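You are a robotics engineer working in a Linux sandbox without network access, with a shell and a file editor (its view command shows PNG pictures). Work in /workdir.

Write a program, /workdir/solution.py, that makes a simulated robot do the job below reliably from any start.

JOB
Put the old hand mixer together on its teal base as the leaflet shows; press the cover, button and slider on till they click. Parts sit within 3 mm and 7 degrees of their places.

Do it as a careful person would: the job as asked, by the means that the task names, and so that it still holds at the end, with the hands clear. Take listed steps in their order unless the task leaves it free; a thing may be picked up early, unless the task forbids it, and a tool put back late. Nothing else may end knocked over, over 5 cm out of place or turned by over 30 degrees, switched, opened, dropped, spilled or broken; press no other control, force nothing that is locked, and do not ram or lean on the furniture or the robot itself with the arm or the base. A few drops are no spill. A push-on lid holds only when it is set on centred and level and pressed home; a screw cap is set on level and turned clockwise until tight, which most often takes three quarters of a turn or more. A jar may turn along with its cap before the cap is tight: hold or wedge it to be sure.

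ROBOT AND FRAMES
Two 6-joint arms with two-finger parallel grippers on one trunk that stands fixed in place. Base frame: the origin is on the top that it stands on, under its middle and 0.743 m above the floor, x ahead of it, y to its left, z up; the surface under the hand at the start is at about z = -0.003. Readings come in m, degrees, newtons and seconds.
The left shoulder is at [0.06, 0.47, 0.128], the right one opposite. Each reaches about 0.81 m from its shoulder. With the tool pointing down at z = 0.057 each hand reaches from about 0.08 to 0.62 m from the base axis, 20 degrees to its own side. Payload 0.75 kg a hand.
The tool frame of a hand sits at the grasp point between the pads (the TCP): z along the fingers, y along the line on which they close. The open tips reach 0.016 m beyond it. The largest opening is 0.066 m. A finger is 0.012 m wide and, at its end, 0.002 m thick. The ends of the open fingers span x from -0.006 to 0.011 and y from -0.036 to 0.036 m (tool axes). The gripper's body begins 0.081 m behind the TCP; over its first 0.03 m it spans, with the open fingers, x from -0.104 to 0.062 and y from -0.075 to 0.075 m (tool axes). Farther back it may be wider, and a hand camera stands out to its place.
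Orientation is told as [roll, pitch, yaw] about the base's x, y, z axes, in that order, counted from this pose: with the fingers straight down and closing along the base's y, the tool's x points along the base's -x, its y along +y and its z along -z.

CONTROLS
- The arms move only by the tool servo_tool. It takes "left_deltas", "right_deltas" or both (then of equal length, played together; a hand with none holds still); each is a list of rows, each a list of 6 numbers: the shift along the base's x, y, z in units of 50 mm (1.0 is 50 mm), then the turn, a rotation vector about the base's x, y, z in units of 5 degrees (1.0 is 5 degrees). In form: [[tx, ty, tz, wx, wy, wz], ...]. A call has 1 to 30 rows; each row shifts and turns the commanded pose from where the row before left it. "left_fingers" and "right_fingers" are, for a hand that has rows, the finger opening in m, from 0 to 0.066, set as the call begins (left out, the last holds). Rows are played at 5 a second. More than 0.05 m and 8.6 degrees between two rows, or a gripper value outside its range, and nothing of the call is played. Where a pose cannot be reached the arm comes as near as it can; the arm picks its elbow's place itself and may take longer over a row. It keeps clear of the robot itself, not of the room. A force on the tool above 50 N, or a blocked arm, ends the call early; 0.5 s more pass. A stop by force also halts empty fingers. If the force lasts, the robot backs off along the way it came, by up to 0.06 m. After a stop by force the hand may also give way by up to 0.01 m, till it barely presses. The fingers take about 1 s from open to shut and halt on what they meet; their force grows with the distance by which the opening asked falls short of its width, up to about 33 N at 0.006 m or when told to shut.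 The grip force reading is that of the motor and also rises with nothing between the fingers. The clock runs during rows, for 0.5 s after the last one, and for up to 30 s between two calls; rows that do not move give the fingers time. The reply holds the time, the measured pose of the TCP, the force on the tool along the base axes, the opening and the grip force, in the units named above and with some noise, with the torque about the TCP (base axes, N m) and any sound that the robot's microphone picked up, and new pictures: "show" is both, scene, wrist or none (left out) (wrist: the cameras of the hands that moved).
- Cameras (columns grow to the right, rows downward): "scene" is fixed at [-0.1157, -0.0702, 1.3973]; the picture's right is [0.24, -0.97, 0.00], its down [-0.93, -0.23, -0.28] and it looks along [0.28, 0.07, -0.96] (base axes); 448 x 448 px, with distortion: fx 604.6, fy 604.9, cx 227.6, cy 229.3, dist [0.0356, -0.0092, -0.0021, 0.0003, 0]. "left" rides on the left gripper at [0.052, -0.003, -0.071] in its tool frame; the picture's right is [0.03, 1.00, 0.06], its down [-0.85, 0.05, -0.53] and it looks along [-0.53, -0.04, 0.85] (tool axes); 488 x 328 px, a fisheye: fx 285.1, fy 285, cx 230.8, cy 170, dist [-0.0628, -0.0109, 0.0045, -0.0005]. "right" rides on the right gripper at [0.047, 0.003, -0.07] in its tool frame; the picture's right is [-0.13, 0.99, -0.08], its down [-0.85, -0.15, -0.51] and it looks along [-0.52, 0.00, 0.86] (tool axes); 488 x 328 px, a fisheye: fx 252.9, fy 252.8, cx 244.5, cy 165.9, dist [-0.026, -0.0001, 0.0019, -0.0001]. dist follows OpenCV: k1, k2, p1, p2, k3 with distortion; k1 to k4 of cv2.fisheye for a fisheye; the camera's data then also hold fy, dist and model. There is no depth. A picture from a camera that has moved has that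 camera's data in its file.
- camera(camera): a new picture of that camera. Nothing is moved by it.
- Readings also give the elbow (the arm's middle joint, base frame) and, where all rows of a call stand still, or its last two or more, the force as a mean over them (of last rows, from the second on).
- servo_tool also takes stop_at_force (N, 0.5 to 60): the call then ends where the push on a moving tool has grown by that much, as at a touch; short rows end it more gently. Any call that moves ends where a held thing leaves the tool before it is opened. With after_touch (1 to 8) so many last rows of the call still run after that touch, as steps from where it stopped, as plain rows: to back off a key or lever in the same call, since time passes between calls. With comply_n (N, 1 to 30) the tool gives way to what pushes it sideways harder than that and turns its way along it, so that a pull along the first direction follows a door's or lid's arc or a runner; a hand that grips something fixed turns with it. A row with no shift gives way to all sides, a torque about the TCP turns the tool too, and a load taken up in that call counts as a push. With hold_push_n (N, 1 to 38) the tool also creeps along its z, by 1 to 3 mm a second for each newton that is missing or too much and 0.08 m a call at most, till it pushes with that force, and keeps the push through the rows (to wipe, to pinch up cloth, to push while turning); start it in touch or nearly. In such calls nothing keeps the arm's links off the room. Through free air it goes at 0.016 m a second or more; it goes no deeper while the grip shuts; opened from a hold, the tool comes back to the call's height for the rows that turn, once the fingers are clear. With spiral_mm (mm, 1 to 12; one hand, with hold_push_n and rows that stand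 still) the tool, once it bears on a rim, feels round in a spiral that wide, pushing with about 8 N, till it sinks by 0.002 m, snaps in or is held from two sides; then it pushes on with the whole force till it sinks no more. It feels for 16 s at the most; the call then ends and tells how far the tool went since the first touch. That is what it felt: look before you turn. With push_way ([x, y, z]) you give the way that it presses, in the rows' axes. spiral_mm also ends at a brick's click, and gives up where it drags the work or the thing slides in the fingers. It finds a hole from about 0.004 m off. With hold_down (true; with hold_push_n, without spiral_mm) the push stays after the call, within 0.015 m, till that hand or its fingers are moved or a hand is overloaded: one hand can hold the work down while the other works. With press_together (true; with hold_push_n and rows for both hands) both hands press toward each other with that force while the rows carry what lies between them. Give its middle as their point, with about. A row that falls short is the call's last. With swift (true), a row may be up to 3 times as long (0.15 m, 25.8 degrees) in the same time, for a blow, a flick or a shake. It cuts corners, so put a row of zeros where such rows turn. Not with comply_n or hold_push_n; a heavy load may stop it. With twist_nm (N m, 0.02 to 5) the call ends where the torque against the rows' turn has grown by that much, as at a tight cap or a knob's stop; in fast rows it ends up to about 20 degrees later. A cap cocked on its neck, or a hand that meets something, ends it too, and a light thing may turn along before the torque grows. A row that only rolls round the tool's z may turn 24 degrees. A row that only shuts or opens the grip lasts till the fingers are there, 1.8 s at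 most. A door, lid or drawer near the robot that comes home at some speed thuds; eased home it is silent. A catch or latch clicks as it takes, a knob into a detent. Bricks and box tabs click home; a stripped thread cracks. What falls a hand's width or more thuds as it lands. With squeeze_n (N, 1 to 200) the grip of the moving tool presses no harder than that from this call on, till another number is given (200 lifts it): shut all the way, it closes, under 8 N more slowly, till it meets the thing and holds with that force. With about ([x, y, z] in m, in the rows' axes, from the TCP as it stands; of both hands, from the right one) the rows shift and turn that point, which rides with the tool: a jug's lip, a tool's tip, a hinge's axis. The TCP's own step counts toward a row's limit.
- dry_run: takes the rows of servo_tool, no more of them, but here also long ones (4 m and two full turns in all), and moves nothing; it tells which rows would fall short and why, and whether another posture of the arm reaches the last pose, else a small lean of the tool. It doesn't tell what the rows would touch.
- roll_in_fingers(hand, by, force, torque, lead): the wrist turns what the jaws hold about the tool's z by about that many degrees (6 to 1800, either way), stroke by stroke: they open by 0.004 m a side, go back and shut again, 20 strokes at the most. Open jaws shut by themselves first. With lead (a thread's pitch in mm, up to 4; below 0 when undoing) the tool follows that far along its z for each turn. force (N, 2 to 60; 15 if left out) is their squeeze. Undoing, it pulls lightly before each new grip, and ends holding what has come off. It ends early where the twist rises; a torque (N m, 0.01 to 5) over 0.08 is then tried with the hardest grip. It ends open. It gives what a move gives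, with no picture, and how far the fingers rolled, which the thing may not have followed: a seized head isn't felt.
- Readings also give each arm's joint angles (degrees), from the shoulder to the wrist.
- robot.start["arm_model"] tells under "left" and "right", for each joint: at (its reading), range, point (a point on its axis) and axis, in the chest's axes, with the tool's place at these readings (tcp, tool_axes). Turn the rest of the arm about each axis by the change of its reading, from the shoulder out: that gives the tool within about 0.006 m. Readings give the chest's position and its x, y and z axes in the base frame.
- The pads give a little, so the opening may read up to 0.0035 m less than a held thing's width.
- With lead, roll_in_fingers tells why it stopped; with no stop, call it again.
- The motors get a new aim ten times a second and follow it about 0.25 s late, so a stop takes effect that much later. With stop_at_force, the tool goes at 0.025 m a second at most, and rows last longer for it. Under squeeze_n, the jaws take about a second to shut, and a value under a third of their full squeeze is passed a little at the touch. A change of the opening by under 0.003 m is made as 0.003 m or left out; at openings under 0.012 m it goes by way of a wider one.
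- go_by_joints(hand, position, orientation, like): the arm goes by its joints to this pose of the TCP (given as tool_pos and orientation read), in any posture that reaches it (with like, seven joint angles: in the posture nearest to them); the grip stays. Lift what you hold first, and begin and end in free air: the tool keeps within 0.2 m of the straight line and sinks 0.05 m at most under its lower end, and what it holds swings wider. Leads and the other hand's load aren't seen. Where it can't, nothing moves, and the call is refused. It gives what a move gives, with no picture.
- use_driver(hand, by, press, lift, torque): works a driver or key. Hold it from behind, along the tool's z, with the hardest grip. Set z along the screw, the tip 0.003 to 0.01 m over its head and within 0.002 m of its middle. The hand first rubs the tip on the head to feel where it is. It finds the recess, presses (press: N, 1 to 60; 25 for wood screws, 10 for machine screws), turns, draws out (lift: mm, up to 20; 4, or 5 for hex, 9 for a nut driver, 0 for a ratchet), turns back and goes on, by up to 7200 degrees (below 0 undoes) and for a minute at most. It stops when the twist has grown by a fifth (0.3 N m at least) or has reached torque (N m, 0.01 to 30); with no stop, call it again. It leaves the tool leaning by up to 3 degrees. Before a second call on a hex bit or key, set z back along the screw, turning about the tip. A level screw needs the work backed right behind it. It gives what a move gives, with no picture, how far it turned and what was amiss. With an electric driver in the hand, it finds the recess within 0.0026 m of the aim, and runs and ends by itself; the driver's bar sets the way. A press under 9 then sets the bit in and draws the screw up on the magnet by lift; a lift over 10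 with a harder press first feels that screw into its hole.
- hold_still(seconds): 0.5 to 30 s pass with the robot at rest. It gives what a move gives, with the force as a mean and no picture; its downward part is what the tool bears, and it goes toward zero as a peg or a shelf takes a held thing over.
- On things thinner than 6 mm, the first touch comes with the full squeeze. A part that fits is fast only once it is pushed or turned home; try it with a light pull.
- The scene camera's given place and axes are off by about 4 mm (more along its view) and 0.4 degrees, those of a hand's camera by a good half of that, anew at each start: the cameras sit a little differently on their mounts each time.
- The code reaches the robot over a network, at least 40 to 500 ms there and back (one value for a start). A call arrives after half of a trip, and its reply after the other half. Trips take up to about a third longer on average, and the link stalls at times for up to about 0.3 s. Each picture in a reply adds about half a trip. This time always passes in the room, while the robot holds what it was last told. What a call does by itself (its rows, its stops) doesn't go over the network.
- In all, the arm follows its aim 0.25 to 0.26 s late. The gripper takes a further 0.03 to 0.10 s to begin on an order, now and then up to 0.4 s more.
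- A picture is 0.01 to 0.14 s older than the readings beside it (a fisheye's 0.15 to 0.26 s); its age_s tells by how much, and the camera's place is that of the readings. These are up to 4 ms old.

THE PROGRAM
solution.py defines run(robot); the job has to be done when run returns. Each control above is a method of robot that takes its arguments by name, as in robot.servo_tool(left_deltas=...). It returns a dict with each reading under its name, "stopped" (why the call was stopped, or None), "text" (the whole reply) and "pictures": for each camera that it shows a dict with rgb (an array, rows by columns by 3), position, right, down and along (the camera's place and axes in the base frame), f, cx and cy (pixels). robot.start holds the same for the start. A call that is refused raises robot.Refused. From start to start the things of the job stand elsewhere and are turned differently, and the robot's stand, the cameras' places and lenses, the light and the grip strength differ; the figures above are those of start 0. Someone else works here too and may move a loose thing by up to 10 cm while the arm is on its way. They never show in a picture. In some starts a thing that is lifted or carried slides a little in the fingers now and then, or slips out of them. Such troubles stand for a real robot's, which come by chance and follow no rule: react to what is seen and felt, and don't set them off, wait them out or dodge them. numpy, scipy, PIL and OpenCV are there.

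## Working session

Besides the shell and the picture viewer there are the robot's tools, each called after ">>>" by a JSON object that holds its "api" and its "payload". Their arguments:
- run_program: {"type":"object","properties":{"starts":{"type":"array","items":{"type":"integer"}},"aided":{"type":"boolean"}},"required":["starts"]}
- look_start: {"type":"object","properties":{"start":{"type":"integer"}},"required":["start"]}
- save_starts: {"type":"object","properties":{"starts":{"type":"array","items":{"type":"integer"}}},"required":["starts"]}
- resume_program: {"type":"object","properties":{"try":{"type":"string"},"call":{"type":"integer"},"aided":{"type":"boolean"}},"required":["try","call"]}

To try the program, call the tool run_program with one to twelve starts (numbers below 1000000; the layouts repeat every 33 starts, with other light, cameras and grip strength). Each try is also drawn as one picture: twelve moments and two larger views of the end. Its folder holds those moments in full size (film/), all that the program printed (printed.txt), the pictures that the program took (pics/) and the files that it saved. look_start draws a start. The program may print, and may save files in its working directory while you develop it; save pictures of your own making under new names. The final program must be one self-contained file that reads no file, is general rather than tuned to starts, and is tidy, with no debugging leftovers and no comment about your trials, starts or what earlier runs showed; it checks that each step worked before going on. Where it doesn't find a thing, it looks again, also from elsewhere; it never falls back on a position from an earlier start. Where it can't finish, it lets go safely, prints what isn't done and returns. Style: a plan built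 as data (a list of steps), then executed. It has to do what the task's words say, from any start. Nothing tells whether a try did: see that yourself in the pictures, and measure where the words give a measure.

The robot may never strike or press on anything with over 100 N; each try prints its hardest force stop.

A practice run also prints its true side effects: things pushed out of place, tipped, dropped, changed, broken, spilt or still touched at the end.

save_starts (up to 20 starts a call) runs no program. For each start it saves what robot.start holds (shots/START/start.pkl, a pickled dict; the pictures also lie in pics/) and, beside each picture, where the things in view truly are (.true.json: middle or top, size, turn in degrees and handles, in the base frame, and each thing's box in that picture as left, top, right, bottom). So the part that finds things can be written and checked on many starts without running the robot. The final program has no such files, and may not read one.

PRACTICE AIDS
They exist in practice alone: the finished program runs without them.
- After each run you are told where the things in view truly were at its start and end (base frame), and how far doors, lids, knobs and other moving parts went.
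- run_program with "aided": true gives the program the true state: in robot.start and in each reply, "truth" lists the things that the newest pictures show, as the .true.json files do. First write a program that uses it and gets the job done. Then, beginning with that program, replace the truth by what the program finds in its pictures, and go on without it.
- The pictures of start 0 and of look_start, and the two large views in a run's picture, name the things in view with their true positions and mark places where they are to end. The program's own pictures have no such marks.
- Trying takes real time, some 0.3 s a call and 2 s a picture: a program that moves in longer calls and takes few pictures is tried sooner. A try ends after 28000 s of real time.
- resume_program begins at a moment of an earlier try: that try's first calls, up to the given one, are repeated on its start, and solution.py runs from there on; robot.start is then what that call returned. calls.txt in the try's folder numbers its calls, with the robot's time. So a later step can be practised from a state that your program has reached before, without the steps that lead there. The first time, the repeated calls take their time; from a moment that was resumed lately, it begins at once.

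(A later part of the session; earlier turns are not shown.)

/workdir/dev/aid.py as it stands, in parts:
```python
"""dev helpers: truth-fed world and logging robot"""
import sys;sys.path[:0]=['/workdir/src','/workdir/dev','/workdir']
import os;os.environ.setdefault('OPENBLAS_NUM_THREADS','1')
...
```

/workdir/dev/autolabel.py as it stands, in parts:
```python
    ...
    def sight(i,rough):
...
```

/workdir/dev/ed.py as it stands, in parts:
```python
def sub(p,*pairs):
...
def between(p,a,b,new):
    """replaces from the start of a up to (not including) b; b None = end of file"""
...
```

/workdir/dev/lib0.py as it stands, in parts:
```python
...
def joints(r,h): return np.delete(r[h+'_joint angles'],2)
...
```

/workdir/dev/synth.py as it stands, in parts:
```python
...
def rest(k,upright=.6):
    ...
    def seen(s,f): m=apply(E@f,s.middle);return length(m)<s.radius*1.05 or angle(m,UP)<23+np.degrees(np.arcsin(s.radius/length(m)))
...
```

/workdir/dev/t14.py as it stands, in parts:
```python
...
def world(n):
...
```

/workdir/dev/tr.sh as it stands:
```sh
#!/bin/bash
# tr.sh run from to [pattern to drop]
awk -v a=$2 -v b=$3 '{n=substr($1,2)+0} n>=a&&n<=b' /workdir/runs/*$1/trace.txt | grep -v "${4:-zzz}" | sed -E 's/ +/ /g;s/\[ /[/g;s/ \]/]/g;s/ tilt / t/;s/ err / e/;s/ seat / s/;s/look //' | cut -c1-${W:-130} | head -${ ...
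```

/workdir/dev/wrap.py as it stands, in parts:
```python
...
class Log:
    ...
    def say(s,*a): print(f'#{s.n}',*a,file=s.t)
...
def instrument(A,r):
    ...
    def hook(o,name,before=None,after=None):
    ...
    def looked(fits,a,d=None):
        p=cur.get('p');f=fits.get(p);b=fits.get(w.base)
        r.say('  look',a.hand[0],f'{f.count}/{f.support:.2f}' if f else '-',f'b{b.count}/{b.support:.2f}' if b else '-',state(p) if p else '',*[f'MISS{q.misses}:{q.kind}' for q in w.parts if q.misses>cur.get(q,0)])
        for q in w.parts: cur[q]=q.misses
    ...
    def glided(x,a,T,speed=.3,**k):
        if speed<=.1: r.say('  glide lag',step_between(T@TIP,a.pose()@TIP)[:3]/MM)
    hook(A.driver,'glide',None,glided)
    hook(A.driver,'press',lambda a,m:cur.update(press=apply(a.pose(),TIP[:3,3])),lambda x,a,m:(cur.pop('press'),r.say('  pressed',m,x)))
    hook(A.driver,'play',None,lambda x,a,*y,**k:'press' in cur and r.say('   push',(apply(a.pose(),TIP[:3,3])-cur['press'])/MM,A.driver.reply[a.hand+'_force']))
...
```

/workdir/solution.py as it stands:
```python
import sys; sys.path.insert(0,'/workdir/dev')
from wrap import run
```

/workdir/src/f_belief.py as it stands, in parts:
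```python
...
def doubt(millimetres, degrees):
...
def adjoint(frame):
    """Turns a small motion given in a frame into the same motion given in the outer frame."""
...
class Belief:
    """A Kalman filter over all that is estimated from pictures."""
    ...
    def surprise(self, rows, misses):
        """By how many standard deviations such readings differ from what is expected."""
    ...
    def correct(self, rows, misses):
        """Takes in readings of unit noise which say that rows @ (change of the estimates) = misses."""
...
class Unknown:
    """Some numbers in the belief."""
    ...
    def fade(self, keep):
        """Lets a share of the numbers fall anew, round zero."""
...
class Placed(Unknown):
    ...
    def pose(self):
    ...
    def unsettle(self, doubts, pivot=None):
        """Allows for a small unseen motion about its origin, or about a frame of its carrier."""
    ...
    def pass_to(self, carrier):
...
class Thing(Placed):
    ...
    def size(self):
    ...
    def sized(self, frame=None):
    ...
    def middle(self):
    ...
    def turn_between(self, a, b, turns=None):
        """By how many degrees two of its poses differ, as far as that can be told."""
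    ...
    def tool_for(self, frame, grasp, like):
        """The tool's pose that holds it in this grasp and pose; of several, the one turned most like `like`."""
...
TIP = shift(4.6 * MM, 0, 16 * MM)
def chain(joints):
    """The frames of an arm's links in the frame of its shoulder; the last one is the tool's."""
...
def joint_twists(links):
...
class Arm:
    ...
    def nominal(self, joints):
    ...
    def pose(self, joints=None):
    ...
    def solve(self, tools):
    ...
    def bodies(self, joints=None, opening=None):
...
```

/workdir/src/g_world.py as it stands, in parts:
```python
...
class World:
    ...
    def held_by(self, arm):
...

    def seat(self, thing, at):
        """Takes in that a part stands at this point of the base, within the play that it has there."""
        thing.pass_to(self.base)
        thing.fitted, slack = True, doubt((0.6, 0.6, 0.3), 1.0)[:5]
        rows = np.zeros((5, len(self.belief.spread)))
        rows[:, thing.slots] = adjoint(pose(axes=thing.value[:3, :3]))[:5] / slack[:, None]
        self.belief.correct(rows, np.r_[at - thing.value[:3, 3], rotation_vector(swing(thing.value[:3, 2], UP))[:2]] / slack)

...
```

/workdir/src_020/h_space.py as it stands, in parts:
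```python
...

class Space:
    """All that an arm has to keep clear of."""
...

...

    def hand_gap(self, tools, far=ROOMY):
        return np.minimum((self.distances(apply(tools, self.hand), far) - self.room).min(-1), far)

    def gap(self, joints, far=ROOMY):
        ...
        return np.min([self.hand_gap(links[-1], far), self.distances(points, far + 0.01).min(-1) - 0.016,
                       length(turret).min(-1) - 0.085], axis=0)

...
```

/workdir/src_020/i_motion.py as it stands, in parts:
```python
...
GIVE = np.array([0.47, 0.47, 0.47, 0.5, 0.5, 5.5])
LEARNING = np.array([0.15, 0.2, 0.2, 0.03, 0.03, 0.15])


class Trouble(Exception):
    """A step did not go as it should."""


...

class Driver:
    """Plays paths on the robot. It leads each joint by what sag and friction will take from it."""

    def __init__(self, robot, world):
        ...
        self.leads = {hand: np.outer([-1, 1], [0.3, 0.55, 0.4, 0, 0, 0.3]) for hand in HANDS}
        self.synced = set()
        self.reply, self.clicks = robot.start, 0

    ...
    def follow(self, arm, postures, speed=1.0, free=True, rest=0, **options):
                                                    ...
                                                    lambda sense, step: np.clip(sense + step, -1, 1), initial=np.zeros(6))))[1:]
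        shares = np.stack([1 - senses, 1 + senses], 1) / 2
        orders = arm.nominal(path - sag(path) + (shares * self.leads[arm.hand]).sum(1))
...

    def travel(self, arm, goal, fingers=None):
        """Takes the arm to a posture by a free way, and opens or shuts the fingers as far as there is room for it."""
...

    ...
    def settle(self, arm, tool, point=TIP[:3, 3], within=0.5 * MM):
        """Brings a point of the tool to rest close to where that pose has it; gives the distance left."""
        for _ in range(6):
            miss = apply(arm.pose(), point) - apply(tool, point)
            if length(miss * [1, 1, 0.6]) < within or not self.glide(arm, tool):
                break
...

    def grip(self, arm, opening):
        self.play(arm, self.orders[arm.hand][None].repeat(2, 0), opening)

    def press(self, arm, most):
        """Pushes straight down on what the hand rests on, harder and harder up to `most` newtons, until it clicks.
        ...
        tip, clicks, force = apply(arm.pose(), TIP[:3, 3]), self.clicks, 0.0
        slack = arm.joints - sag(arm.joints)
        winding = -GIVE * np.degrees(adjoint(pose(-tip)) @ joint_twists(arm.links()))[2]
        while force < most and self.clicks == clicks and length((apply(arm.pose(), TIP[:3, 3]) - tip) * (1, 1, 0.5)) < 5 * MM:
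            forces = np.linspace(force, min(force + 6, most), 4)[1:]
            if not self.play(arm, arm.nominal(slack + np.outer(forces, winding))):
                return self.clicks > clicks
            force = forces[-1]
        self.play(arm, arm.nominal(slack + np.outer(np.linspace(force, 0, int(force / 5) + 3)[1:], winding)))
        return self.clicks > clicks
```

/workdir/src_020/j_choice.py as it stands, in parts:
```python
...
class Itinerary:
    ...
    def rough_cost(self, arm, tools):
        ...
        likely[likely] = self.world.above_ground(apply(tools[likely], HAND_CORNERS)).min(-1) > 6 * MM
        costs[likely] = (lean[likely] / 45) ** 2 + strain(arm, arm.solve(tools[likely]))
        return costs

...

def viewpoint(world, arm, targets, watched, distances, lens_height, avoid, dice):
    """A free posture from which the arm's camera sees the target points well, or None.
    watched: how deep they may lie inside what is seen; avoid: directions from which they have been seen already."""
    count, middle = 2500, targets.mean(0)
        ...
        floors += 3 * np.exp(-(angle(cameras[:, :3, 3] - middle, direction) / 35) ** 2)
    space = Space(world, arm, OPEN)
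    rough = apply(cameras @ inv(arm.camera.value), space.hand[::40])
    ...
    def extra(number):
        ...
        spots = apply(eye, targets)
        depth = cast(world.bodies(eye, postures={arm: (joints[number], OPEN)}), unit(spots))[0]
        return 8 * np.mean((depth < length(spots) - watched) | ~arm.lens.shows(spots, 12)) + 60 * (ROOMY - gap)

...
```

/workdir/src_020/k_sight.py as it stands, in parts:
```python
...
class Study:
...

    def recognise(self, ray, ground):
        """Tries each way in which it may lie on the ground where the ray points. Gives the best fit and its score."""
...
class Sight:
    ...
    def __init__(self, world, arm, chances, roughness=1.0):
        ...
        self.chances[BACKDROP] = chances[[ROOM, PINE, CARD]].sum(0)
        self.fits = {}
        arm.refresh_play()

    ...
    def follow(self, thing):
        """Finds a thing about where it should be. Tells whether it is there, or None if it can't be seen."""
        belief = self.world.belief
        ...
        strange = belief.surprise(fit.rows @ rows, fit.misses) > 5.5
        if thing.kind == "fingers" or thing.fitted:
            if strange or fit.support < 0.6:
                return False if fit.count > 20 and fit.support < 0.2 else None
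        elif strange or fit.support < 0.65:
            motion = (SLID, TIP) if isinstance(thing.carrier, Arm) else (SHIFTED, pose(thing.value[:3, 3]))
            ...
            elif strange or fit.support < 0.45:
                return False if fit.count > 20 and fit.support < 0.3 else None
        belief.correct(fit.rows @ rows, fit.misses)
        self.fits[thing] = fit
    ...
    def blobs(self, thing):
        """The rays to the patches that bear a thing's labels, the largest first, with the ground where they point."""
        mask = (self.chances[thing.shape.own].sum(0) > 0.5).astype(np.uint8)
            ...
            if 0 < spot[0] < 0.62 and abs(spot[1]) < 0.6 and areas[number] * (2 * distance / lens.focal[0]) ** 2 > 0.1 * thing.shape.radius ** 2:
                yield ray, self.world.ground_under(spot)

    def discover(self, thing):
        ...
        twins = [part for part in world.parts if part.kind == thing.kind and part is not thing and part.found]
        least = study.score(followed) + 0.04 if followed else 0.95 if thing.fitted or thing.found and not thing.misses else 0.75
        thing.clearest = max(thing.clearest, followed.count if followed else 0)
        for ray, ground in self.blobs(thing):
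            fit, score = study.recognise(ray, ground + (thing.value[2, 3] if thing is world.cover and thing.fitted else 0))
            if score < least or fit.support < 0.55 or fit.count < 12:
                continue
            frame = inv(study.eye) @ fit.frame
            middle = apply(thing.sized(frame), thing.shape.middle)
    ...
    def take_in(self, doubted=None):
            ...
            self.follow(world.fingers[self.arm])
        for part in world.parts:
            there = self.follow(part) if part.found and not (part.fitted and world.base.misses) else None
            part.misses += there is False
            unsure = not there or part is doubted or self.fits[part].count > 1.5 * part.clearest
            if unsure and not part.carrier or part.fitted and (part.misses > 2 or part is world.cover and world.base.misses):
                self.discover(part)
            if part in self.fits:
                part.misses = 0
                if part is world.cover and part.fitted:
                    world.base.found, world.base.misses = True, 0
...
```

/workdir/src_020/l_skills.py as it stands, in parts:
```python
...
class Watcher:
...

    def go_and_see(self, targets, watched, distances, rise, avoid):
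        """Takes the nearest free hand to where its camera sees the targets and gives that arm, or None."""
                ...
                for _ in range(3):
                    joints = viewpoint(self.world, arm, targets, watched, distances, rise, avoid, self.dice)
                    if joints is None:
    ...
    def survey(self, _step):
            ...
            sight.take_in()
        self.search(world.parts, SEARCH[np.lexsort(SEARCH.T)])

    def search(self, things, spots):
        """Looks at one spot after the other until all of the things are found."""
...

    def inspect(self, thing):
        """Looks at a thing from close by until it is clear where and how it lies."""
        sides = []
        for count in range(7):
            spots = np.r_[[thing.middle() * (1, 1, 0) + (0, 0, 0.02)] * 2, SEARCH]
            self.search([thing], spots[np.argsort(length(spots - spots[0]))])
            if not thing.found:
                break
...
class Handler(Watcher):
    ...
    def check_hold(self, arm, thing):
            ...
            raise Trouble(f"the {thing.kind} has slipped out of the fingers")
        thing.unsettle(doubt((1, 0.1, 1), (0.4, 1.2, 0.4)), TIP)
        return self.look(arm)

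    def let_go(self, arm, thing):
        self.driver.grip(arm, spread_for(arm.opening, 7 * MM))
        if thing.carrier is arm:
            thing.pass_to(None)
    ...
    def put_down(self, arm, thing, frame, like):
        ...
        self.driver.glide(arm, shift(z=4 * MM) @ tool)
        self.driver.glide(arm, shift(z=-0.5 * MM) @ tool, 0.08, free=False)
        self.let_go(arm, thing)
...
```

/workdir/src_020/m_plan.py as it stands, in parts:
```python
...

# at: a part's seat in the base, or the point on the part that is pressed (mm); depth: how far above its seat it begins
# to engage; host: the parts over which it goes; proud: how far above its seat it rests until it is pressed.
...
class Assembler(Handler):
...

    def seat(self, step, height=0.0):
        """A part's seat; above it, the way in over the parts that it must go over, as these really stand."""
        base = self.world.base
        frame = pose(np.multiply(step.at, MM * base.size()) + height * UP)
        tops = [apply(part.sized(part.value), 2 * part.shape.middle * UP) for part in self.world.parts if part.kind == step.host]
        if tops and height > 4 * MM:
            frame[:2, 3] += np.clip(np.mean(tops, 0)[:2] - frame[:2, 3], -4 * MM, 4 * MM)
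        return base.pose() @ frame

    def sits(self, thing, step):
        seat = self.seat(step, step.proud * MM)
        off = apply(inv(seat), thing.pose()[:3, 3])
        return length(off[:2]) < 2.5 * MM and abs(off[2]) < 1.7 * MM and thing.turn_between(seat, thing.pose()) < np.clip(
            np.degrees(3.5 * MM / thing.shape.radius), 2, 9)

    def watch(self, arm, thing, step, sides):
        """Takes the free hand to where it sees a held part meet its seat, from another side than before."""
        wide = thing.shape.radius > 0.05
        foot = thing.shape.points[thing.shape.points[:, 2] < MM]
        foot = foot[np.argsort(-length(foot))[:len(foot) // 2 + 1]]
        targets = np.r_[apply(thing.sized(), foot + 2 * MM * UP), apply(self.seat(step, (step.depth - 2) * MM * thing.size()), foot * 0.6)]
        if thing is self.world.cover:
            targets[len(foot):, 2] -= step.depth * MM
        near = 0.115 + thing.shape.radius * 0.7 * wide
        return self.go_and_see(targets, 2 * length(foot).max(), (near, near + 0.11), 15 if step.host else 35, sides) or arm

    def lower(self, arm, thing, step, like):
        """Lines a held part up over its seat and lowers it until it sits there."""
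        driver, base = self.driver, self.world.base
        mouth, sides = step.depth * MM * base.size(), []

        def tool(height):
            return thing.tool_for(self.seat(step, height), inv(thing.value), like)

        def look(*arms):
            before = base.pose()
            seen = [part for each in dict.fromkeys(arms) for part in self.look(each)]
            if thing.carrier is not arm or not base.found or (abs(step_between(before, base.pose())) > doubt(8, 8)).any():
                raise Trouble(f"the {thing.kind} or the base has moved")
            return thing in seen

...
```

```bash
cd /workdir/dev && cat > /tmp/e2.py <<'E'
import sys;sys.path.insert(0,'/workdir/dev')
from ed import *
between('h_space.py','class Space:','    def hand_gap','''def arm_clouds(arm, joints=None):
    """Points on an arm's fingers, and points on its hand's body and its links."""
    points = hand_cloud(arm, arm.opening)[0]
    fingers, points = points[:, 2] > -0.06, apply(arm.pose(joints), points)
    links = [apply(frame, shape.cloud(14 * MM)) for shape, frame in arm.bodies(joints)[4:-1]]
    return points[fingers], np.concatenate([points[~fingers], *links])


class Space:
    """All that an arm has to keep clear of."""
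    margin = 0.012

    def __init__(self, world, arm, opening=None, without=(), other=True, sweep=()):
        """other: whether the other arm counts; sweep: further postures of it that are to stay free."""
        self.world, self.arm = world, arm
        self.hand, self.room = hand_cloud(arm, arm.opening if opening is None else opening)
        held, mate = world.held_by(arm), world.mate(arm)
        if held and held not in without:
            points = apply(held.sized(held.value), held.shape.cloud(held.shape.radius / 8))
            self.hand, self.room = np.r_[self.hand, points], np.r_[self.room, np.full(len(points), 2 * MM)]
        clouds = [apply(part.sized(), part.shape.cloud(2.5 * MM)) for part in world.parts
                  if part.clearest and part not in (held, *without) and (other or part.carrier is not mate)]
        clouds += [apply(frame, shape.cloud(14 * MM)) for shape, frame in
                   [(MAST, np.eye(4)), (LINKS[0], arm.stand.value), (LINKS[0], mate.stand.value), *world.scenery()]]
        swept = [arm_clouds(mate, joints) for joints in (mate.joints, *sweep) if other]
        self.tree = cKDTree(np.concatenate(clouds + [fingers for fingers, _ in swept]), balanced_tree=False)
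        self.limbs = cKDTree(np.concatenate([limbs for _, limbs in swept]), balanced_tree=False) if other else None

    def distances(self, points, far=ROOMY):
        distances = np.minimum(self.world.above_ground(points), self.tree.query(points, eps=0.15, distance_upper_bound=far + 0.01)[0])
        if self.limbs is None:
            return distances
        return np.minimum(distances, self.limbs.query(points, eps=0.15, distance_upper_bound=far + 0.025)[0] - 0.016)

''')
sub('h_space.py',('- 0.085], axis=0)','- 0.105], axis=0)'))
between('i_motion.py','LEARNING =','class Trouble','''

''')
between('i_motion.py','class Driver:','        self.synced = set()','''def point_twists(links, point):
    """How a point that rides with the tool moves, and how the tool turns, with each joint."""
    return adjoint(pose(-apply(links[-1], point))) @ joint_twists(links)


def winding(joints):
    """By how much each soft joint must be wound up for the fingertips to push straight down with a newton."""
    return -GIVE * np.degrees(point_twists(chain(joints), TIP[:3, 3])[2])


class Leads:
    """What friction and other causes take from each joint of an arm, as learnt from where it comes to rest."""

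    def __init__(self):
        self.belief = Belief(18)
        self.friction = Unknown(self.belief, np.array([0.33, 0.55, 0.42, 0.22, 0.13, 0.31]), [0.06, 0.1, 0.08, 0.06, 0.04, 0.05])
        self.lasting = Unknown(self.belief, np.zeros(6), [0.1, 0.15, 0.15, 0.15, 0.15, 0.3])
        self.passing = Unknown(self.belief, np.zeros(6), [0.15, 0.25, 0.3, 0.3, 0.3, 0.3])

    def of(self, senses):
        return self.lasting.value + self.passing.value + senses * self.friction.value

    def learn(self, joints, senses, misses):
        noise = np.linalg.solve(point_twists(chain(joints), np.zeros(3)), np.diag(doubt(0.42, 0.1)))
        weights = inv(np.linalg.cholesky(noise @ noise.T + np.diag(np.where(abs(senses) > 0.9, 0.085, 1.0)) ** 2))
        rows, misses = weights @ np.c_[np.diag(senses), np.eye(6), np.eye(6)], weights @ misses
        trust = min(1, 3 / (self.belief.surprise(rows, misses) + 1e-9)) ** 2
        self.belief.correct(trust * rows, trust * misses)
        for offsets in (self.lasting, self.passing):
            offsets.value = np.clip(offsets.value, *np.outer([-2.5, 2.5], offsets.doubts))


class Driver:
    """Plays paths on the robot. It leads each joint by what sag, load and friction will take from it."""

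    def __init__(self, robot, world):
        self.robot, self.world = robot, world
        self.orders = {hand: arm.nominal(arm.joints - sag(arm.joints)) for hand, arm in world.arms.items()}
        self.leads = {hand: Leads() for hand in HANDS}
''')
between('i_motion.py','        shares = np.stack([1 - senses','    def travel','''        leads, held = self.leads[arm.hand], self.world.held_by(arm)
        leads.passing.fade(np.exp(-length(way[-1] - way[0]) / 100))
        load = held.weight * np.linspace(winding(way[0]), winding(way[-1]), count) if held else 0
        orders = arm.nominal(path - sag(path) - load + leads.of(senses))
        done = self.play(arm, np.r_[orders, orders[-1:].repeat(rest, 0)], **options)
        if done and free:
            leads.learn(arm.joints, senses[-1], path[-1] - arm.joints)
        return done

    def relax(self, arm):
        """Takes the strain out of an arm whose hand is held where it is."""
        self.play(arm, arm.nominal(arm.joints - sag(arm.joints) + self.leads[arm.hand].of(0))[None])

''')
sub('i_motion.py',
('''        slack = arm.joints - sag(arm.joints)
        winding = -GIVE * np.degrees(adjoint(pose(-tip)) @ joint_twists(arm.links()))[2]
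''','''        slack, wound = arm.joints - sag(arm.joints) + self.leads[arm.hand].of(0), winding(arm.joints)
'''),
('np.outer(forces, winding)','np.outer(forces, wound)'),('[1:], winding)))','[1:], wound)))'),
('''        for _ in range(6):
            miss = apply(arm.pose(), point) - apply(tool, point)
            if length(miss * [1, 1, 0.6]) < within or not self.glide(arm, tool):''',
'''        for count in range(9):
            miss = apply(arm.pose(), point) - apply(tool, point)
            if length(miss * [1, 1, 0.4]) < within * (1 + count / 12) or not self.glide(arm, tool):'''))
sub('j_choice.py',
('''        costs[likely] = (lean[likely] / 45) ** 2 + strain(arm, arm.solve(tools[likely]))
''','''        joints = arm.solve(tools[likely])
        costs[likely] = (lean[likely] / 45) ** 2 + strain(arm, joints) + 2 * np.exp(-np.maximum(joints[:, 2] - LOWEST[2], 0) / 20)
'''),
('''def viewpoint(world, arm, targets, watched, distances, lens_height, avoid, dice):''','''def viewpoint(world, arm, targets, watched, distances, lens_height, avoid, sweep, dice):'''),
('''    watched: how deep they may lie inside what is seen; avoid: directions from which they have been seen already."""''',
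'''    watched: how deep they may lie inside what is seen; avoid: directions from which they have been seen already;
    sweep: postures that the other arm is going to take."""'''),
('space = Space(world, arm, OPEN)','space = Space(world, arm, OPEN, sweep=sweep)'))
sub('k_sight.py',
('''    def recognise(self, ray, ground):''','''    def absent(self):
        """Whether the picture shows something else where a good part of it should be in plain view."""
        frame = self.eye @ self.thing.pose()
        spots = apply(self.thing.sized(frame), self.shape.cloud(self.shape.radius / 5))
        robot, beside = self.sight.read(np.array([[ROBOT], [BESIDE]]), self.lens.pixels(spots))
        free = self.lens.shows(spots, 15) & (cast(self.staged(frame) + self.others, unit(spots))[1] == 0) & (robot < 0.3)
        free &= length(spots) > 0.07
        area = free.mean() * (self.shape.radius * self.lens.focal[0] / length(frame[:3, 3])) ** 2
        return free.mean() > 0.25 and area > 60 and beside[free].mean() > (0.4 if self.load else 0.8)

    def recognise(self, ray, ground):'''),
('''        self.fits = {}
''','''        self.fits, self.amiss = {}, set()
'''),
('''Tells whether it is there, or None if it can't be seen."""''','''Tells whether it is there, or None if that can't be told."""'''),
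('''        if thing.kind == "fingers" or thing.fitted:
            if strange or fit.support < 0.6:
                return False if fit.count > 20 and fit.support < 0.2 else None
''','''        if fit.count > 20 and fit.support < 0.3:
            self.amiss.add(thing)
        if thing.kind == "fingers" or thing.fitted:
            if strange or fit.support < 0.6:
                return False if thing in self.amiss and study.absent() else None
'''),
('''                return False if fit.count > 20 and fit.support < 0.3 else None
''','''                return False if thing in self.amiss and study.absent() else None
'''),
('''0.95 if thing.fitted or thing.found and not thing.misses else 0.75''','''0.95 if thing.fitted or thing.found and thing not in self.amiss else 0.75'''),
('''the largest first, with the ground where they point."""''','''the largest first, with the spots where they point."""'''),
('yield ray, self.world.ground_under(spot)','yield ray, spot'),
('''        for ray, ground in self.blobs(thing):
            fit, score = study.recognise(ray, ground + (thing.value[2, 3] if thing is world.cover and thing.fitted else 0))
            if score < least or fit.support < 0.55 or fit.count < 12:
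                continue
''','''        for ray, spot in self.blobs(thing):
            fit, score = study.recognise(ray, world.ground_under(spot) + thing.value[2, 3] * (thing is world.cover and thing.fitted))
            if score < least or fit.support < 0.55 or fit.count < 12:
                if not followed and all(length(spot - part.middle()) > 0.03 for part in (thing, *twins) if part.found):
                    thing.hints.append(spot)
                continue
'''),
('''                part.misses = 0
                if part is world.cover''','''                part.misses, part.hints = 0, []
                if part is world.cover'''),
('''not (part.fitted and world.base.misses) else None''','''not (part.fitted and astray) else None'''),
('''            there = self.follow(part) if''','''            astray = world.base not in self.fits and (world.base.misses or world.base in self.amiss)
            there = self.follow(part) if'''),
('part is world.cover and world.base.misses):','part is world.cover and astray):'))
between('l_skills.py','    def search(self','    def inspect','''    def search(self, thing):
        """Looks where a thing was and where something like it has shown, then all over the table, until it is found."""
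        spots = sorted(SEARCH, key=lambda spot: length(spot - thing.middle()))
        spots[:0] = [thing.middle()] * 2 * bool(thing.clearest)
        for count in itertools.count():
            if thing.found or not spots:
                return
            hinted = thing.hints and count % 2 == 0
            spot, near = (thing.hints.pop(), 0.14 + thing.shape.radius) if hinted else (spots.pop(0), 0.18)
            arm = self.go_and_see(spot + circle(30, 0, corners=6) * MM, 0.05, (near, near + 0.1), 60, [self.dice.normal(size=3)])
            if arm:
                self.look(arm)

''')
sub('l_skills.py',
('''        self.search(world.parts, SEARCH[np.lexsort(SEARCH.T)])
''','''        for part in world.parts:
            self.search(part)
'''),
('''            spots = np.r_[[thing.middle() * (1, 1, 0) + (0, 0, 0.02)] * 2, SEARCH]
            self.search([thing], spots[np.argsort(length(spots - spots[0]))])
''','''            self.search(thing)
'''),
('def go_and_see(self, targets, watched, distances, rise, avoid):','def go_and_see(self, targets, watched, distances, rise, avoid, sweep=()):'),
('rise, avoid, self.dice)','rise, avoid, sweep, self.dice)'),
('''        thing.unsettle(doubt((1, 0.1, 1), (0.4, 1.2, 0.4)), TIP)
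''','''        thing.unsettle(doubt((1, 0.3, 1), 4) if thing is self.world.cover else doubt((1, 0.1, 1), (0.4, 1.2, 0.4)), TIP)
'''),
('''    def let_go(self, arm, thing):
''','''    def let_go(self, arm, thing):
        self.driver.relax(arm)
'''))
E
python3 /tmp/e2.py; sed -n 1,33p aid.py | cut -c1-220; W=110 H=60 ./tr.sh 020_start134 860 1010 'push'
```

```text
"""dev helpers: truth-fed world and logging robot"""
import sys;sys.path[:0]=['/workdir/src','/workdir/dev','/workdir']
import os;os.environ.setdefault('OPENBLAS_NUM_THREADS','1')
import pickle,time
from i_motion import *
np.set_printoptions(precision=1,suppress=True,linewidth=200)
U=np.array([MM]*3+[1]*3)
NAMES={'mixer base':'base','mixer motor':'motor','capacitor':'capacitor','switch block':'switch','gear spindle':'gear','gear bridge':'bridge','eject spring':'spring','eject plunger':'plunger','mixer cover':'cover','eject
MID=dict(motor=(-26.5,0,18.5),cover=(0,0,52.3),slider=(0,0,7),switch=(0,0,44),leaflet=(0,0,132.5))
def mid(k): return np.array(MID[k])*MM if k in MID else KINDS[k].shape.middle
def tpose(t,s):
    k=NAMES[t['name']];return pose(t['centre'])@rz(t['yaw'])@rx(t['tilt'] if t['tilt']>20 else 0)@pose(-mid(k)*(1 if k=='leaflet' else s))
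def feed(w,truth):
    s=[t['size'][0]/.78 for t in truth if 'board' in t['name']][0];w.scale.value=np.array([s]);left=[w.board,w.leaflet]+list(w.parts)
    for t in truth:
        if t['name'] in NAMES:
            p=next(p for p in left if p.kind==NAMES[t['name']]);left.remove(p);p.put(tpose(t,s),doubt(1,1));p.found=True
def tof(p,truth):
    return min((t for t in truth if NAMES.get(t['name'])==p.kind),key=lambda t:length(p.middle()-t['centre']),default=None)
def calibrate(w):
    CAL=pickle.load(open('/workdir/dev/cal13.pkl','rb'))
    for h,a in w.arms.items():
        x=CAL[h];S0=shift(.06,SIDE[h]*.47,0);a.stand.value=nudged(S0,x[12:18]*U)@inv(S0)@a.shoulder;a.offsets.value=x[:6]*a.signs;a.camera.value=nudged(a.camera.value,x[6:12]*U)
class Rec:
    def __init__(s,robot): s.robot=robot;s.start=robot.start;s.Refused=robot.Refused;s.log=[('start',{},robot.start,None)];s.tag=None
    def __getattr__(s,name):
        def f(**k):
            r=getattr(s.robot,name)(**k);s.log.append((s.tag,dict(k,call=name),r,None))
            odd=[l for l in r['text'].split('\n') if not l.startswith(('t:','left_','right_','chest','left joints','right joints'))]
            if odd and name!='camera': print(f'   #{len(s.log)-1}',' | '.join(odd)[:400])
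            return r
        return f
    def save(s): pickle.dump(s.log,open('log.pkl','wb'))
#860 r 33/0.61 b72/0.76 spri t0/0 e[-0.2 0.6 0.2] s[-0.6 0.4 -0.] 0.3
#860 == fit plunger cpu 75
#860 inspect plunger [376.2 349.3 27.6]
#863 l 64/0.83 - plun t3/0 e[-2.1 0.3 -0.8]
#863 take left ((0, 0, 8), 17.5) lean 3 0 
#865 l 76/0.77 - plun t2/0 e[-1.9 0.3 -0.8]
#868 l 105/0.74 - plun t2/0 e[-1.9 0.3 -0.8]
#874 l 103/0.69 - plun t0/0 e[-1.5 1. -1.3]
#874 open -1.0
#874 lower
#876 l 92/0.59 b225/0.78 plun t1/0 e[-0. 0.7 -1.6] s[0. 1. 36.4] 1.2 MISS1:spring
#879 r - b43/0.72 plun t1/1 e[-0.6 0.4 -0.9] s[-2.1 0.5 15.1] 0.6
#881 r - b91/0.70 plun t1/1 e[-0.6 0.5 -1.] s[-2.1 0.3 15.1] 0.6 MISS1:motor MISS1:plunger MISS1:gear
#882 l 100/0.58 b211/0.78 plun t1/1 e[-0.4 0.6 -1.] s[-2.2 0.5 15.1] 1.0
#889 glide lag [-1.1 0.3 2.]
#890 glide lag [0.6 0.7 3.3]
#892 pressed 4 False
#893 r - b86/0.70 plun t1/1 e[0.2 1. -1.6] s[-1.9 0.3 2.5] 1.2 MISS1:plunger MISS2:gear
#894 l 96/0.77 b211/0.73 plun t1/1 e[0.4 1. -1.9] s[-2.1 0.7 2.1] 1.1
#895 glide lag [0.7 -1.2 10.8]
#902 glide lag [0.1 1.5 5.5]
#903 r - b91/0.69 plun t0/1 e[-0.1 0.6 -0.2] s[0.4 -0.9 10.9] 0.6 MISS1:motor MISS1:plunger MISS3:gear
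#904 l 103/0.75 b213/0.74 plun t0/1 e[-0. 0.7 -1.5] s[0.3 -0.7 9.6] 0.3 MISS2:spring
#905 glide lag [1. -1.6 12.3]
#912 glide lag [-0.7 2.4 4.4]
#913 r - b88/0.69 plun t1/1 e[0.3 0.4 -3.3] s[1.1 -1.7 9.8] 0.7 MISS1:motor MISS1:plunger MISS4:gear
#914 l 101/0.68 b213/0.75 plun t1/1 e[0.2 0.9 -3.1] s[1.2 -2. 10.] 0.7
#915 glide lag [1.1 -1.8 12.5]
#917 r - b114/0.72 plun t0/1 e[0.2 1.1 -2.9] s[-0. -0.1 25.2] 0.3 MISS1:switch MISS3:spring MISS1:gear MISS5:g
#918 l 106/0.74 b220/0.78 plun t0/1 e[0.5 1.4 -2.5] s[-0.3 -0.4 25.6] 0.4 MISS4:spring
#925 glide lag [-1. 3.2 -0.4]
#926 glide lag [-1.8 3. 0.3]
#927 r - b110/0.72 plun t1/1 e[0.4 1.7 -1.7] s[2.1 -3. -0.6] 0.9 MISS2:motor MISS2:switch MISS2:gear
#928 l 101/0.76 b211/0.71 plun t1/1 e[0.2 1.3 -2.2] s[2.4 -2.2 -1.1] 0.7
#929 glide lag [0.1 -0.2 7.7]
#936 glide lag [-1.5 2.4 -1.]
#937 glide lag [-0.4 3. -0.8]
#938 r - b114/0.70 plun t1/1 e[-0.1 0.9 -2.8] s[0.6 -3.3 -1.7] 1.1 MISS1:motor MISS3:switch MISS3:gear
#939 l 97/0.68 b207/0.77 plun t1/1 e[-0. 0.9 -2.4] s[0.6 -3.1 -1.3] 1.0
#940 glide lag [-0.1 0.2 6.5]
#947 glide lag [-1.9 3.7 2.4]
#948 glide lag [1.5 1.6 8.8]
#950 pressed 4 False
#951 r - b114/0.74 plun t0/1 e[-0.3 0.7 -2.5] s[-2.4 -1.1 7.5] 0.5 MISS4:switch MISS5:spring MISS4:gear MISS6:
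#952 l 101/0.74 b212/0.76 plun t0/1 e[-0.3 0.6 -2.3] s[-2.5 -0.7 7.8] 0.6 MISS6:spring
#953 glide lag [-0.5 -0.3 6.7]
#956 r - b86/0.64 plun t0/1 e[0.5 1. -2.5] s[-2.3 -0.1 19.6] 0.5 MISS1:bridge MISS1:plunger MISS7:spring
#957 l 103/0.69 b203/0.72 plun t0/1 e[0.3 1.2 -2.3] s[-2. -0.2 19.8] 0.4 MISS8:spring
#964 glide lag [-1.2 1.9 2.6]
#965 r - b89/0.63 plun t0/1 e[0.3 1.2 -2.] s[2. -0.8 8.] 0.6 MISS2:bridge MISS9:spring
#966 l 103/0.73 b189/0.73 plun t0/1 e[0.2 1.1 -2.2] s[2.1 -0.8 7.9] 0.5 MISS10:spring
#967 glide lag [-0. -0.1 8.4]
#974 glide lag [-0.8 1.4 2.1]
#975 glide lag [-0.6 0.5 7.8]
#977 pressed 4 False
#978 r - b86/0.69 plun t0/1 e[0. 0.8 -2.7] s[-0.8 0.2 6.3] 0.6 MISS3:bridge MISS11:spring
#979 l 104/0.78 b192/0.76 plun t0/1 e[0.5 1.8 -2.9] s[-1.3 0. 6.2] 0.6
#980 glide lag [-0.1 0.5 6.3]
#987 glide lag [-0.6 0.6 1.]
#988 glide lag [1.2 1.6 4.]
```

```bash
cd /workdir/dev && cat > /tmp/e3.py <<'E'
import sys;sys.path.insert(0,'/workdir/dev')
from ed import *
sub('j_choice.py',
('''        depth = cast(world.bodies(eye, postures={arm: (joints[number], OPEN)}), unit(spots))[0]
        return 8 * np.mean((depth < length(spots) - watched) | ~arm.lens.shows(spots, 12)) + 60 * (ROOMY - gap)''',
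'''        depth, _, label, _ = cast(world.bodies(eye, postures={arm: (joints[number], OPEN)}), unit(spots))
        hidden = (depth < length(spots) - watched * (label != ROBOT)) | ~arm.lens.shows(spots, 12)
        return 8 * hidden.mean() + 60 * (ROOMY - gap)'''))
sub('g_world.py',
('''    def seat(self, thing, at):
        """Takes in that a part stands at this point of the base, within the play that it has there."""
        thing.pass_to(self.base)
        thing.fitted, slack = True, doubt((0.6, 0.6, 0.3), 1.0)[:5]
        rows = np.zeros((5, len(self.belief.spread)))
''','''    def seat(self, thing, at, doubts):
        """Takes in that a part stands upright at this point of the base."""
        thing.pass_to(self.base)
        rows, slack = np.zeros((5, len(self.belief.spread))), doubts[:5]
'''))
between('m_plan.py',"# at: a part's seat","TRIES,",'''# at: a part's seat in the base, or the point on the part that is pressed (mm); mouths: how far above its seat it passes
# a narrow place; host: the parts over which it goes; proud: how far above its seat it rests until it is pressed.
Step = namedtuple("Step", "skill kind at mouths host proud", defaults=(None, (), None, 0))
PLAN = [
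    Step("survey", "table"),
    Step("place", "base"),
    Step("fit", "capacitor", (-26, -21, 4), (14,)),
    Step("fit", "switch", (-26, 21, 4), (18,)),
    Step("fit", "gear", (-60, -17.5, 4), (14,)),
    Step("fit", "gear", (-60, 17.5, 4), (14,)),
    Step("fit", "motor", (22, 0, 4), (12,)),
    Step("fit", "bridge", (-60, 0, 35), (11,), "gear"),
    Step("fit", "spring", (-60, 0, 43), (24,), "bridge"),
    Step("fit", "plunger", (-60, 0, 57), (10,), "bridge"),
    Step("fit", "cover", (0, 0, 26), (20, 5), "plunger", 1.5),
    Step("press", "cover", (21, 0, 101.5)),
    Step("fit", "button", (-60, 0, 85), (10,), "plunger", 1.5),
    Step("press", "button", (0, 0, 15.1)),
    Step("fit", "slider", (-26, 21, 82), (10,), "switch", 1),
    Step("press", "slider", (0, 0, 14)),
]
''')
between('m_plan.py','    def seat(self','    def press(self','''    def seat(self, step, height=0.0):
        """A part's pose so many mm above its seat, over its hosts as these really stand; far down it sets them straight."""
        base, hosts = self.world.base, [(done.at, part) for done, part in self.done.items() if done[:2] == ("fit", step.host)]
        at = np.add(step.at, height * UP) * MM * base.size()
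        if hosts and height > step.mouths[0] - 6:
            leans = [apply(part.sized(part.value), 2 * part.shape.middle * UP) - np.multiply(seat, MM * base.size()) for seat, part in hosts]
            at[:2] += np.clip(np.mean(leans, 0)[:2], -4 * MM, 4 * MM)
        return base.pose() @ pose(at)

    def height(self, thing, step):
        return apply(inv(self.seat(step)), thing.pose()[:3, 3])[2] / MM / thing.size()

    def sits(self, thing, step):
        """Whether a part is in its seat, or, while it is held, so far in that it will drop into it."""
        seat, slack = self.seat(step), 1 + isinstance(thing.carrier, Arm) * min(step.mouths[-1] / 6 - 0.7, 1.5)
        return (length((seat - thing.pose())[:2, 3]) < (4 if step.host else 2.5) * MM
                and abs(self.height(thing, step) - step.proud) < 1.8 * slack
                and thing.turn_between(seat, thing.pose()) < min(np.degrees(3.5 * MM / thing.shape.radius), 7) * slack)

    def watch(self, thing, step, sides, sweep):
        """Takes the free hand to where it sees a held part meet its seat, from another side than before."""
        foot = thing.shape.points[thing.shape.points[:, 2] < MM]
        foot = foot[np.argsort(-length(foot))[:len(foot) // 2 + 1]]
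        mouth = foot if thing is self.world.cover else foot * 0.6
        targets = np.r_[apply(thing.sized(), foot + 2 * MM * UP), apply(thing.sized(), foot + 9 * MM * UP),
                        apply(self.seat(step, step.mouths[-1] - 2), mouth)]
        near = 0.115 + thing.shape.radius * 0.7 * (thing.shape.radius > 0.05)
        return self.go_and_see(targets, 2 * length(foot).max(), (near, near + 0.11), 15 if step.host else 35, sides, sweep)

    def lower(self, arm, thing, step, like):
        """Lines a held part up over its seat and lowers it until it sits there."""
        world, driver, base, sides = self.world, self.driver, self.world.base, []
        watcher = world.mate(arm)

        def tool(height):
            return thing.tool_for(self.seat(step, height), inv(thing.value), like)

        def look(*arms):
            before = base.pose()
            for each in arms:
                self.look(each)
            if thing.carrier is not arm or not base.found or (abs(step_between(before, base.pose())) > doubt(8, 8)).any():
                raise Trouble(f"the {thing.kind} or the base has moved")

        def make_sure(views):
            """Looks from so many new sides, and from more while the part's place is vague or the watcher is in the way."""
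            for count in range(views + 2):
                sweep = arm.solve(np.array([tool(0), tool(step.mouths[0] + 5), tool(0) @ shift(z=-0.05)]))
                if (count >= views and (world.vagueness(thing) < 0.5 * MM or not views)
                        and Space(world, watcher, sweep=sweep).gap(watcher.joints) > 3 * MM):
                    return
                if self.watch(thing, step, sides, sweep):
                    look(watcher)
                else:
                    self.park(watcher)

        for _ in range(3):
            driver.travel(arm, arm.solve(tool(step.mouths[0] + 22)))
            if base not in self.check_hold(arm, thing) and base.misses:
                self.inspect(base)
            if length(step_between(arm.pose(), tool(step.mouths[0] + 22))[:3]) < 8 * MM:
                break
        driver.glide(arm, tool(step.mouths[0] + 7))
        for attempt in range(12):
            make_sure(0 if attempt % 3 else 1 if attempt else 2)
            mouths = [mouth for mouth in step.mouths if mouth < self.height(thing, step) + 6] or step.mouths
            aside = pose(self.dice.normal(0, 0.07 * MM * attempt, 3) * (1, 1, 0))
            if self.height(thing, step) < mouths[0] + 1:
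                driver.glide(arm, shift(z=(tool(mouths[0] + 3) - arm.pose())[2, 3]) @ arm.pose(), 0.1, free=False)
            driver.settle(arm, aside @ tool(mouths[0] + 3), thing.value[:3, 3])
            if driver.sink(arm, aside @ tool(mouths[0] - 4.5)) < 2.5 * MM:
                if driver.sink(arm, tool(mouths[1] + 4 if mouths[1:] else step.proud - 1)) > 2.5 * MM:
                    driver.press(arm, LIGHT_PUSH)
            base.unsettle(doubt((0.8, 0.8, 0.05), (0.02, 0.02, 0.6)))
            thing.unsettle(doubt((0.4, 0.1, 0.5), (0.5, 1.2, 0.5)), TIP)
            look(arm, watcher)
            if self.sits(thing, step):
                return make_sure(0)
        raise Trouble(f"the {thing.kind} doesn't go into its seat")

    def fit(self, step):
        """Takes a part to its seat, and sees that it stays there."""
        world = self.world
        thing = min((part for part in world.parts if part.kind == step.kind and not part.fitted),
                    key=lambda part: (not part.found, len(part.tried), length(part.middle() - self.seat(step)[:3, 3])))
        rest = np.add(step.at, step.proud * UP) * MM * thing.size()
        if not world.base.found:
            self.inspect(world.base)
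        if thing.found and length((thing.pose() - self.seat(step))[:3, 3]) < 8 * MM:
            self.inspect(thing)
        if not (thing.found and self.sits(thing, step)):
            leg = self.fetch(thing, lambda: [(self.seat(step, step.proud), 0)])
            self.lower(leg.arm, thing, step, leg.end)
            self.let_go(leg.arm, thing)
            world.base.unsettle(doubt((0.5, 0.5, 0.05), (0.02, 0.02, 0.4)))
            thing.unsettle(doubt((0.5, 0.5, 3), 2))
            world.seat(thing, rest, doubt(1.2, 2.5))
            try:
                if not sum(thing in self.look(arm) for arm in self.arms):
                    self.inspect(thing)
                for _ in range(2):
                    if not self.sits(thing, step):
                        self.inspect(thing)
            finally:
                thing.pass_to(None)
            if not self.sits(thing, step):
                raise Trouble(f"the {thing.kind} has not dropped into its seat")
        world.seat(thing, rest, doubt((0.6, 0.6, 0.3), 1.0))
        thing.fitted = True
        return thing

''')
sub('i_motion.py',('''    def grip(self, arm, opening):''','''    def sink(self, arm, tool):
        """Goes down slowly toward a pose; gives by how much the hand is held up."""
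        self.glide(arm, tool, 0.07, free=False)
        return (arm.pose() - tool)[2, 3]

    def grip(self, arm, opening):'''))
sub('l_skills.py',('self.driver.glide(arm, shift(z=-0.5 * MM) @ tool, 0.08, free=False)','self.driver.sink(arm, shift(z=-0.5 * MM) @ tool)'),
('''        sides = []
        for count in range(7):''','''        sides = [arm.camera.pose()[:3, 3] - thing.middle() for arm in self.arms if thing.carrier]
        for count in range(7):'''))
sub('/workdir/dev/wrap.py',("    hook(A.driver,'glide',None,glided)","    hook(A.driver,'glide',None,glided)\n    hook(A.driver,'settle',lambda *a,**k:cur.update(n=r.n),lambda x,*a,**k:r.say('  settle',r.n-cur['n'],round(x/MM,1)))"),
("if speed<=.1:","if speed<.1:"),
("if q.misses>cur.get(q,0)]","if q.misses>cur.get(q,0) and q.misses<4]"))
E
python3 /tmp/e3.py; cd ../src && python3 -c "import m_plan"; tail -2 /tmp/tr.txt; cd ../dev; cat t16.py | cut -c1-200 | head -30
```

```text
3000 [0.741 0.438] 468
4000 [0.724 0.431] 638
"""replay a logged run through perception. usage: t16.py weights rundir [verbose]"""
from aid import *
from k_sight import *
import train,glob
def net(path):
    N=Labeller.__new__(Labeller);N.layers=train.views(np.load(path));return N
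def err(p,T):
    t=tof(p,T)
    if not t: return 'none'
    tilt=angle(p.pose()[:3,2],UP);c=apply(p.sized(),mid(p.kind));y=(bearing(*p.pose()[:2,0])-t['yaw']+180)%360-180
    if p.turns is ALONG: y=(y+90)%180-90
    return (c-t['centre'])/MM,tilt-t['tilt'],0 if p.turns is ROUND else y
def short(p,T):
    e=err(p,T)
    return p.kind[:4]+('?' if e=='none' else f'{length(e[0]):.0f}'+(f't{e[1]:.0f}' if abs(e[1])>8 else '')+(f'y{e[2]:.0f}' if abs(e[2])>8 else ''))
if __name__=='__main__':
  N=net(sys.argv[1])
  for d in sorted(glob.glob('/workdir/runs/'+sys.argv[2])):
    L=pickle.load(open(d+'/log.pkl','rb'));w=World(L[0][2]);n=0
    for tag,k,r,_ in L[1:]:
        if 'left_tool_pos' in r:
            for a in w.arms.values(): a.read(r)
        for h,p in r.get('pictures',{}).items():
            if tag!='survey': continue
            t0=time.process_time();S=Sight(w,w.arms[h],N(p['rgb']),3);S.take_in();n+=1
            print(n,h[0],f'{time.process_time()-t0:.1f}s s={w.base.size():.3f}',' '.join(short(p,r['truth'])+f'/{f.support:.1f}'.replace('0.','.') for p,f in S.fits.items()))
    print([t['size'][0]/.78 for t in L[0][2]['truth'] if 'board' in t['name']],[p.kind for p in w.parts if not p.found],[a.offsets.value for a in w.arms.values()])
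```

```bash
cd /workdir/dev && cat > build.py <<'E'
"""src/*.py -> one file. usage: build.py [out]"""
import re,sys,glob
HEAD='''"""Puts the hand mixer together on its base, in the leaflet's order.

PLAN lists the steps and Assembler carries them out, checking each and trying it again where it fails. The hand cameras
do all the seeing: a small network labels the pixels, models of the parts are fitted to the labels, and one Kalman filter
holds where the parts are and how the arms truly stand. While one hand fits a part, the other one watches from the side.
"""
'''
parts=[re.sub(r'^from [a-z]_\w+ import \*\n','',open(f).read(),flags=re.M).strip('\n') for f in sorted(glob.glob('/workdir/src/[a-z]_*.py'))]
open(sys.argv[1] if len(sys.argv)>1 else '/workdir/solution.py','w').write(HEAD+'\n\n\n'.join(parts)+'\n')
E
cat > stub.sh <<'E'
printf "import sys; sys.path.insert(0,'/workdir/dev')\nfrom wrap import run\n" > /workdir/solution.py
E
chmod +x stub.sh; python3 build.py /tmp/sol.py; wc /tmp/sol.py; head -c 600 ../src/z_weights.py | cut -c1-150; echo; awk '{print length}' ../src/z_weights.py | sort -n | tail -1
sleep 560; tail -1 /tmp/tr.txt
```

```text
  2139  13527 318124 /tmp/sol.py
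# The Labeller's weights: for each layer its steps and biases (float16) and its weights (int8), deflated, in base 85.
WEIGHTS = """
cmV{#2dpjWVHoDW%*;Q1PQUlubIxtAH}1aOx4T?QtP*XLmMsNI4B0S@7=fa|ft?^x5C<`WM6e^o3M3$g130k}S%C!0Bt?;8l_+xMWm|4}yRWy~@9AxN`D?!K8-q8t?+$)v@TmW_!D{fI_y1o1Zw_t`

4000
8000 [0.671 0.372] 1266
```

```bash
sleep 575; tail -1 /tmp/tr.txt
```

```text
12000 [0.578 0.309] 1849
```

```bash
cd /workdir/dev && python3 pack.py ../data/w4.npy && cat ../solution.py && free -m | head -2
```

```text
203259
import sys; sys.path.insert(0,'/workdir/dev')
from wrap import run
               total        used        free      shared  buff/cache   available
Mem:            3983         414        3392          13         414        3569
```

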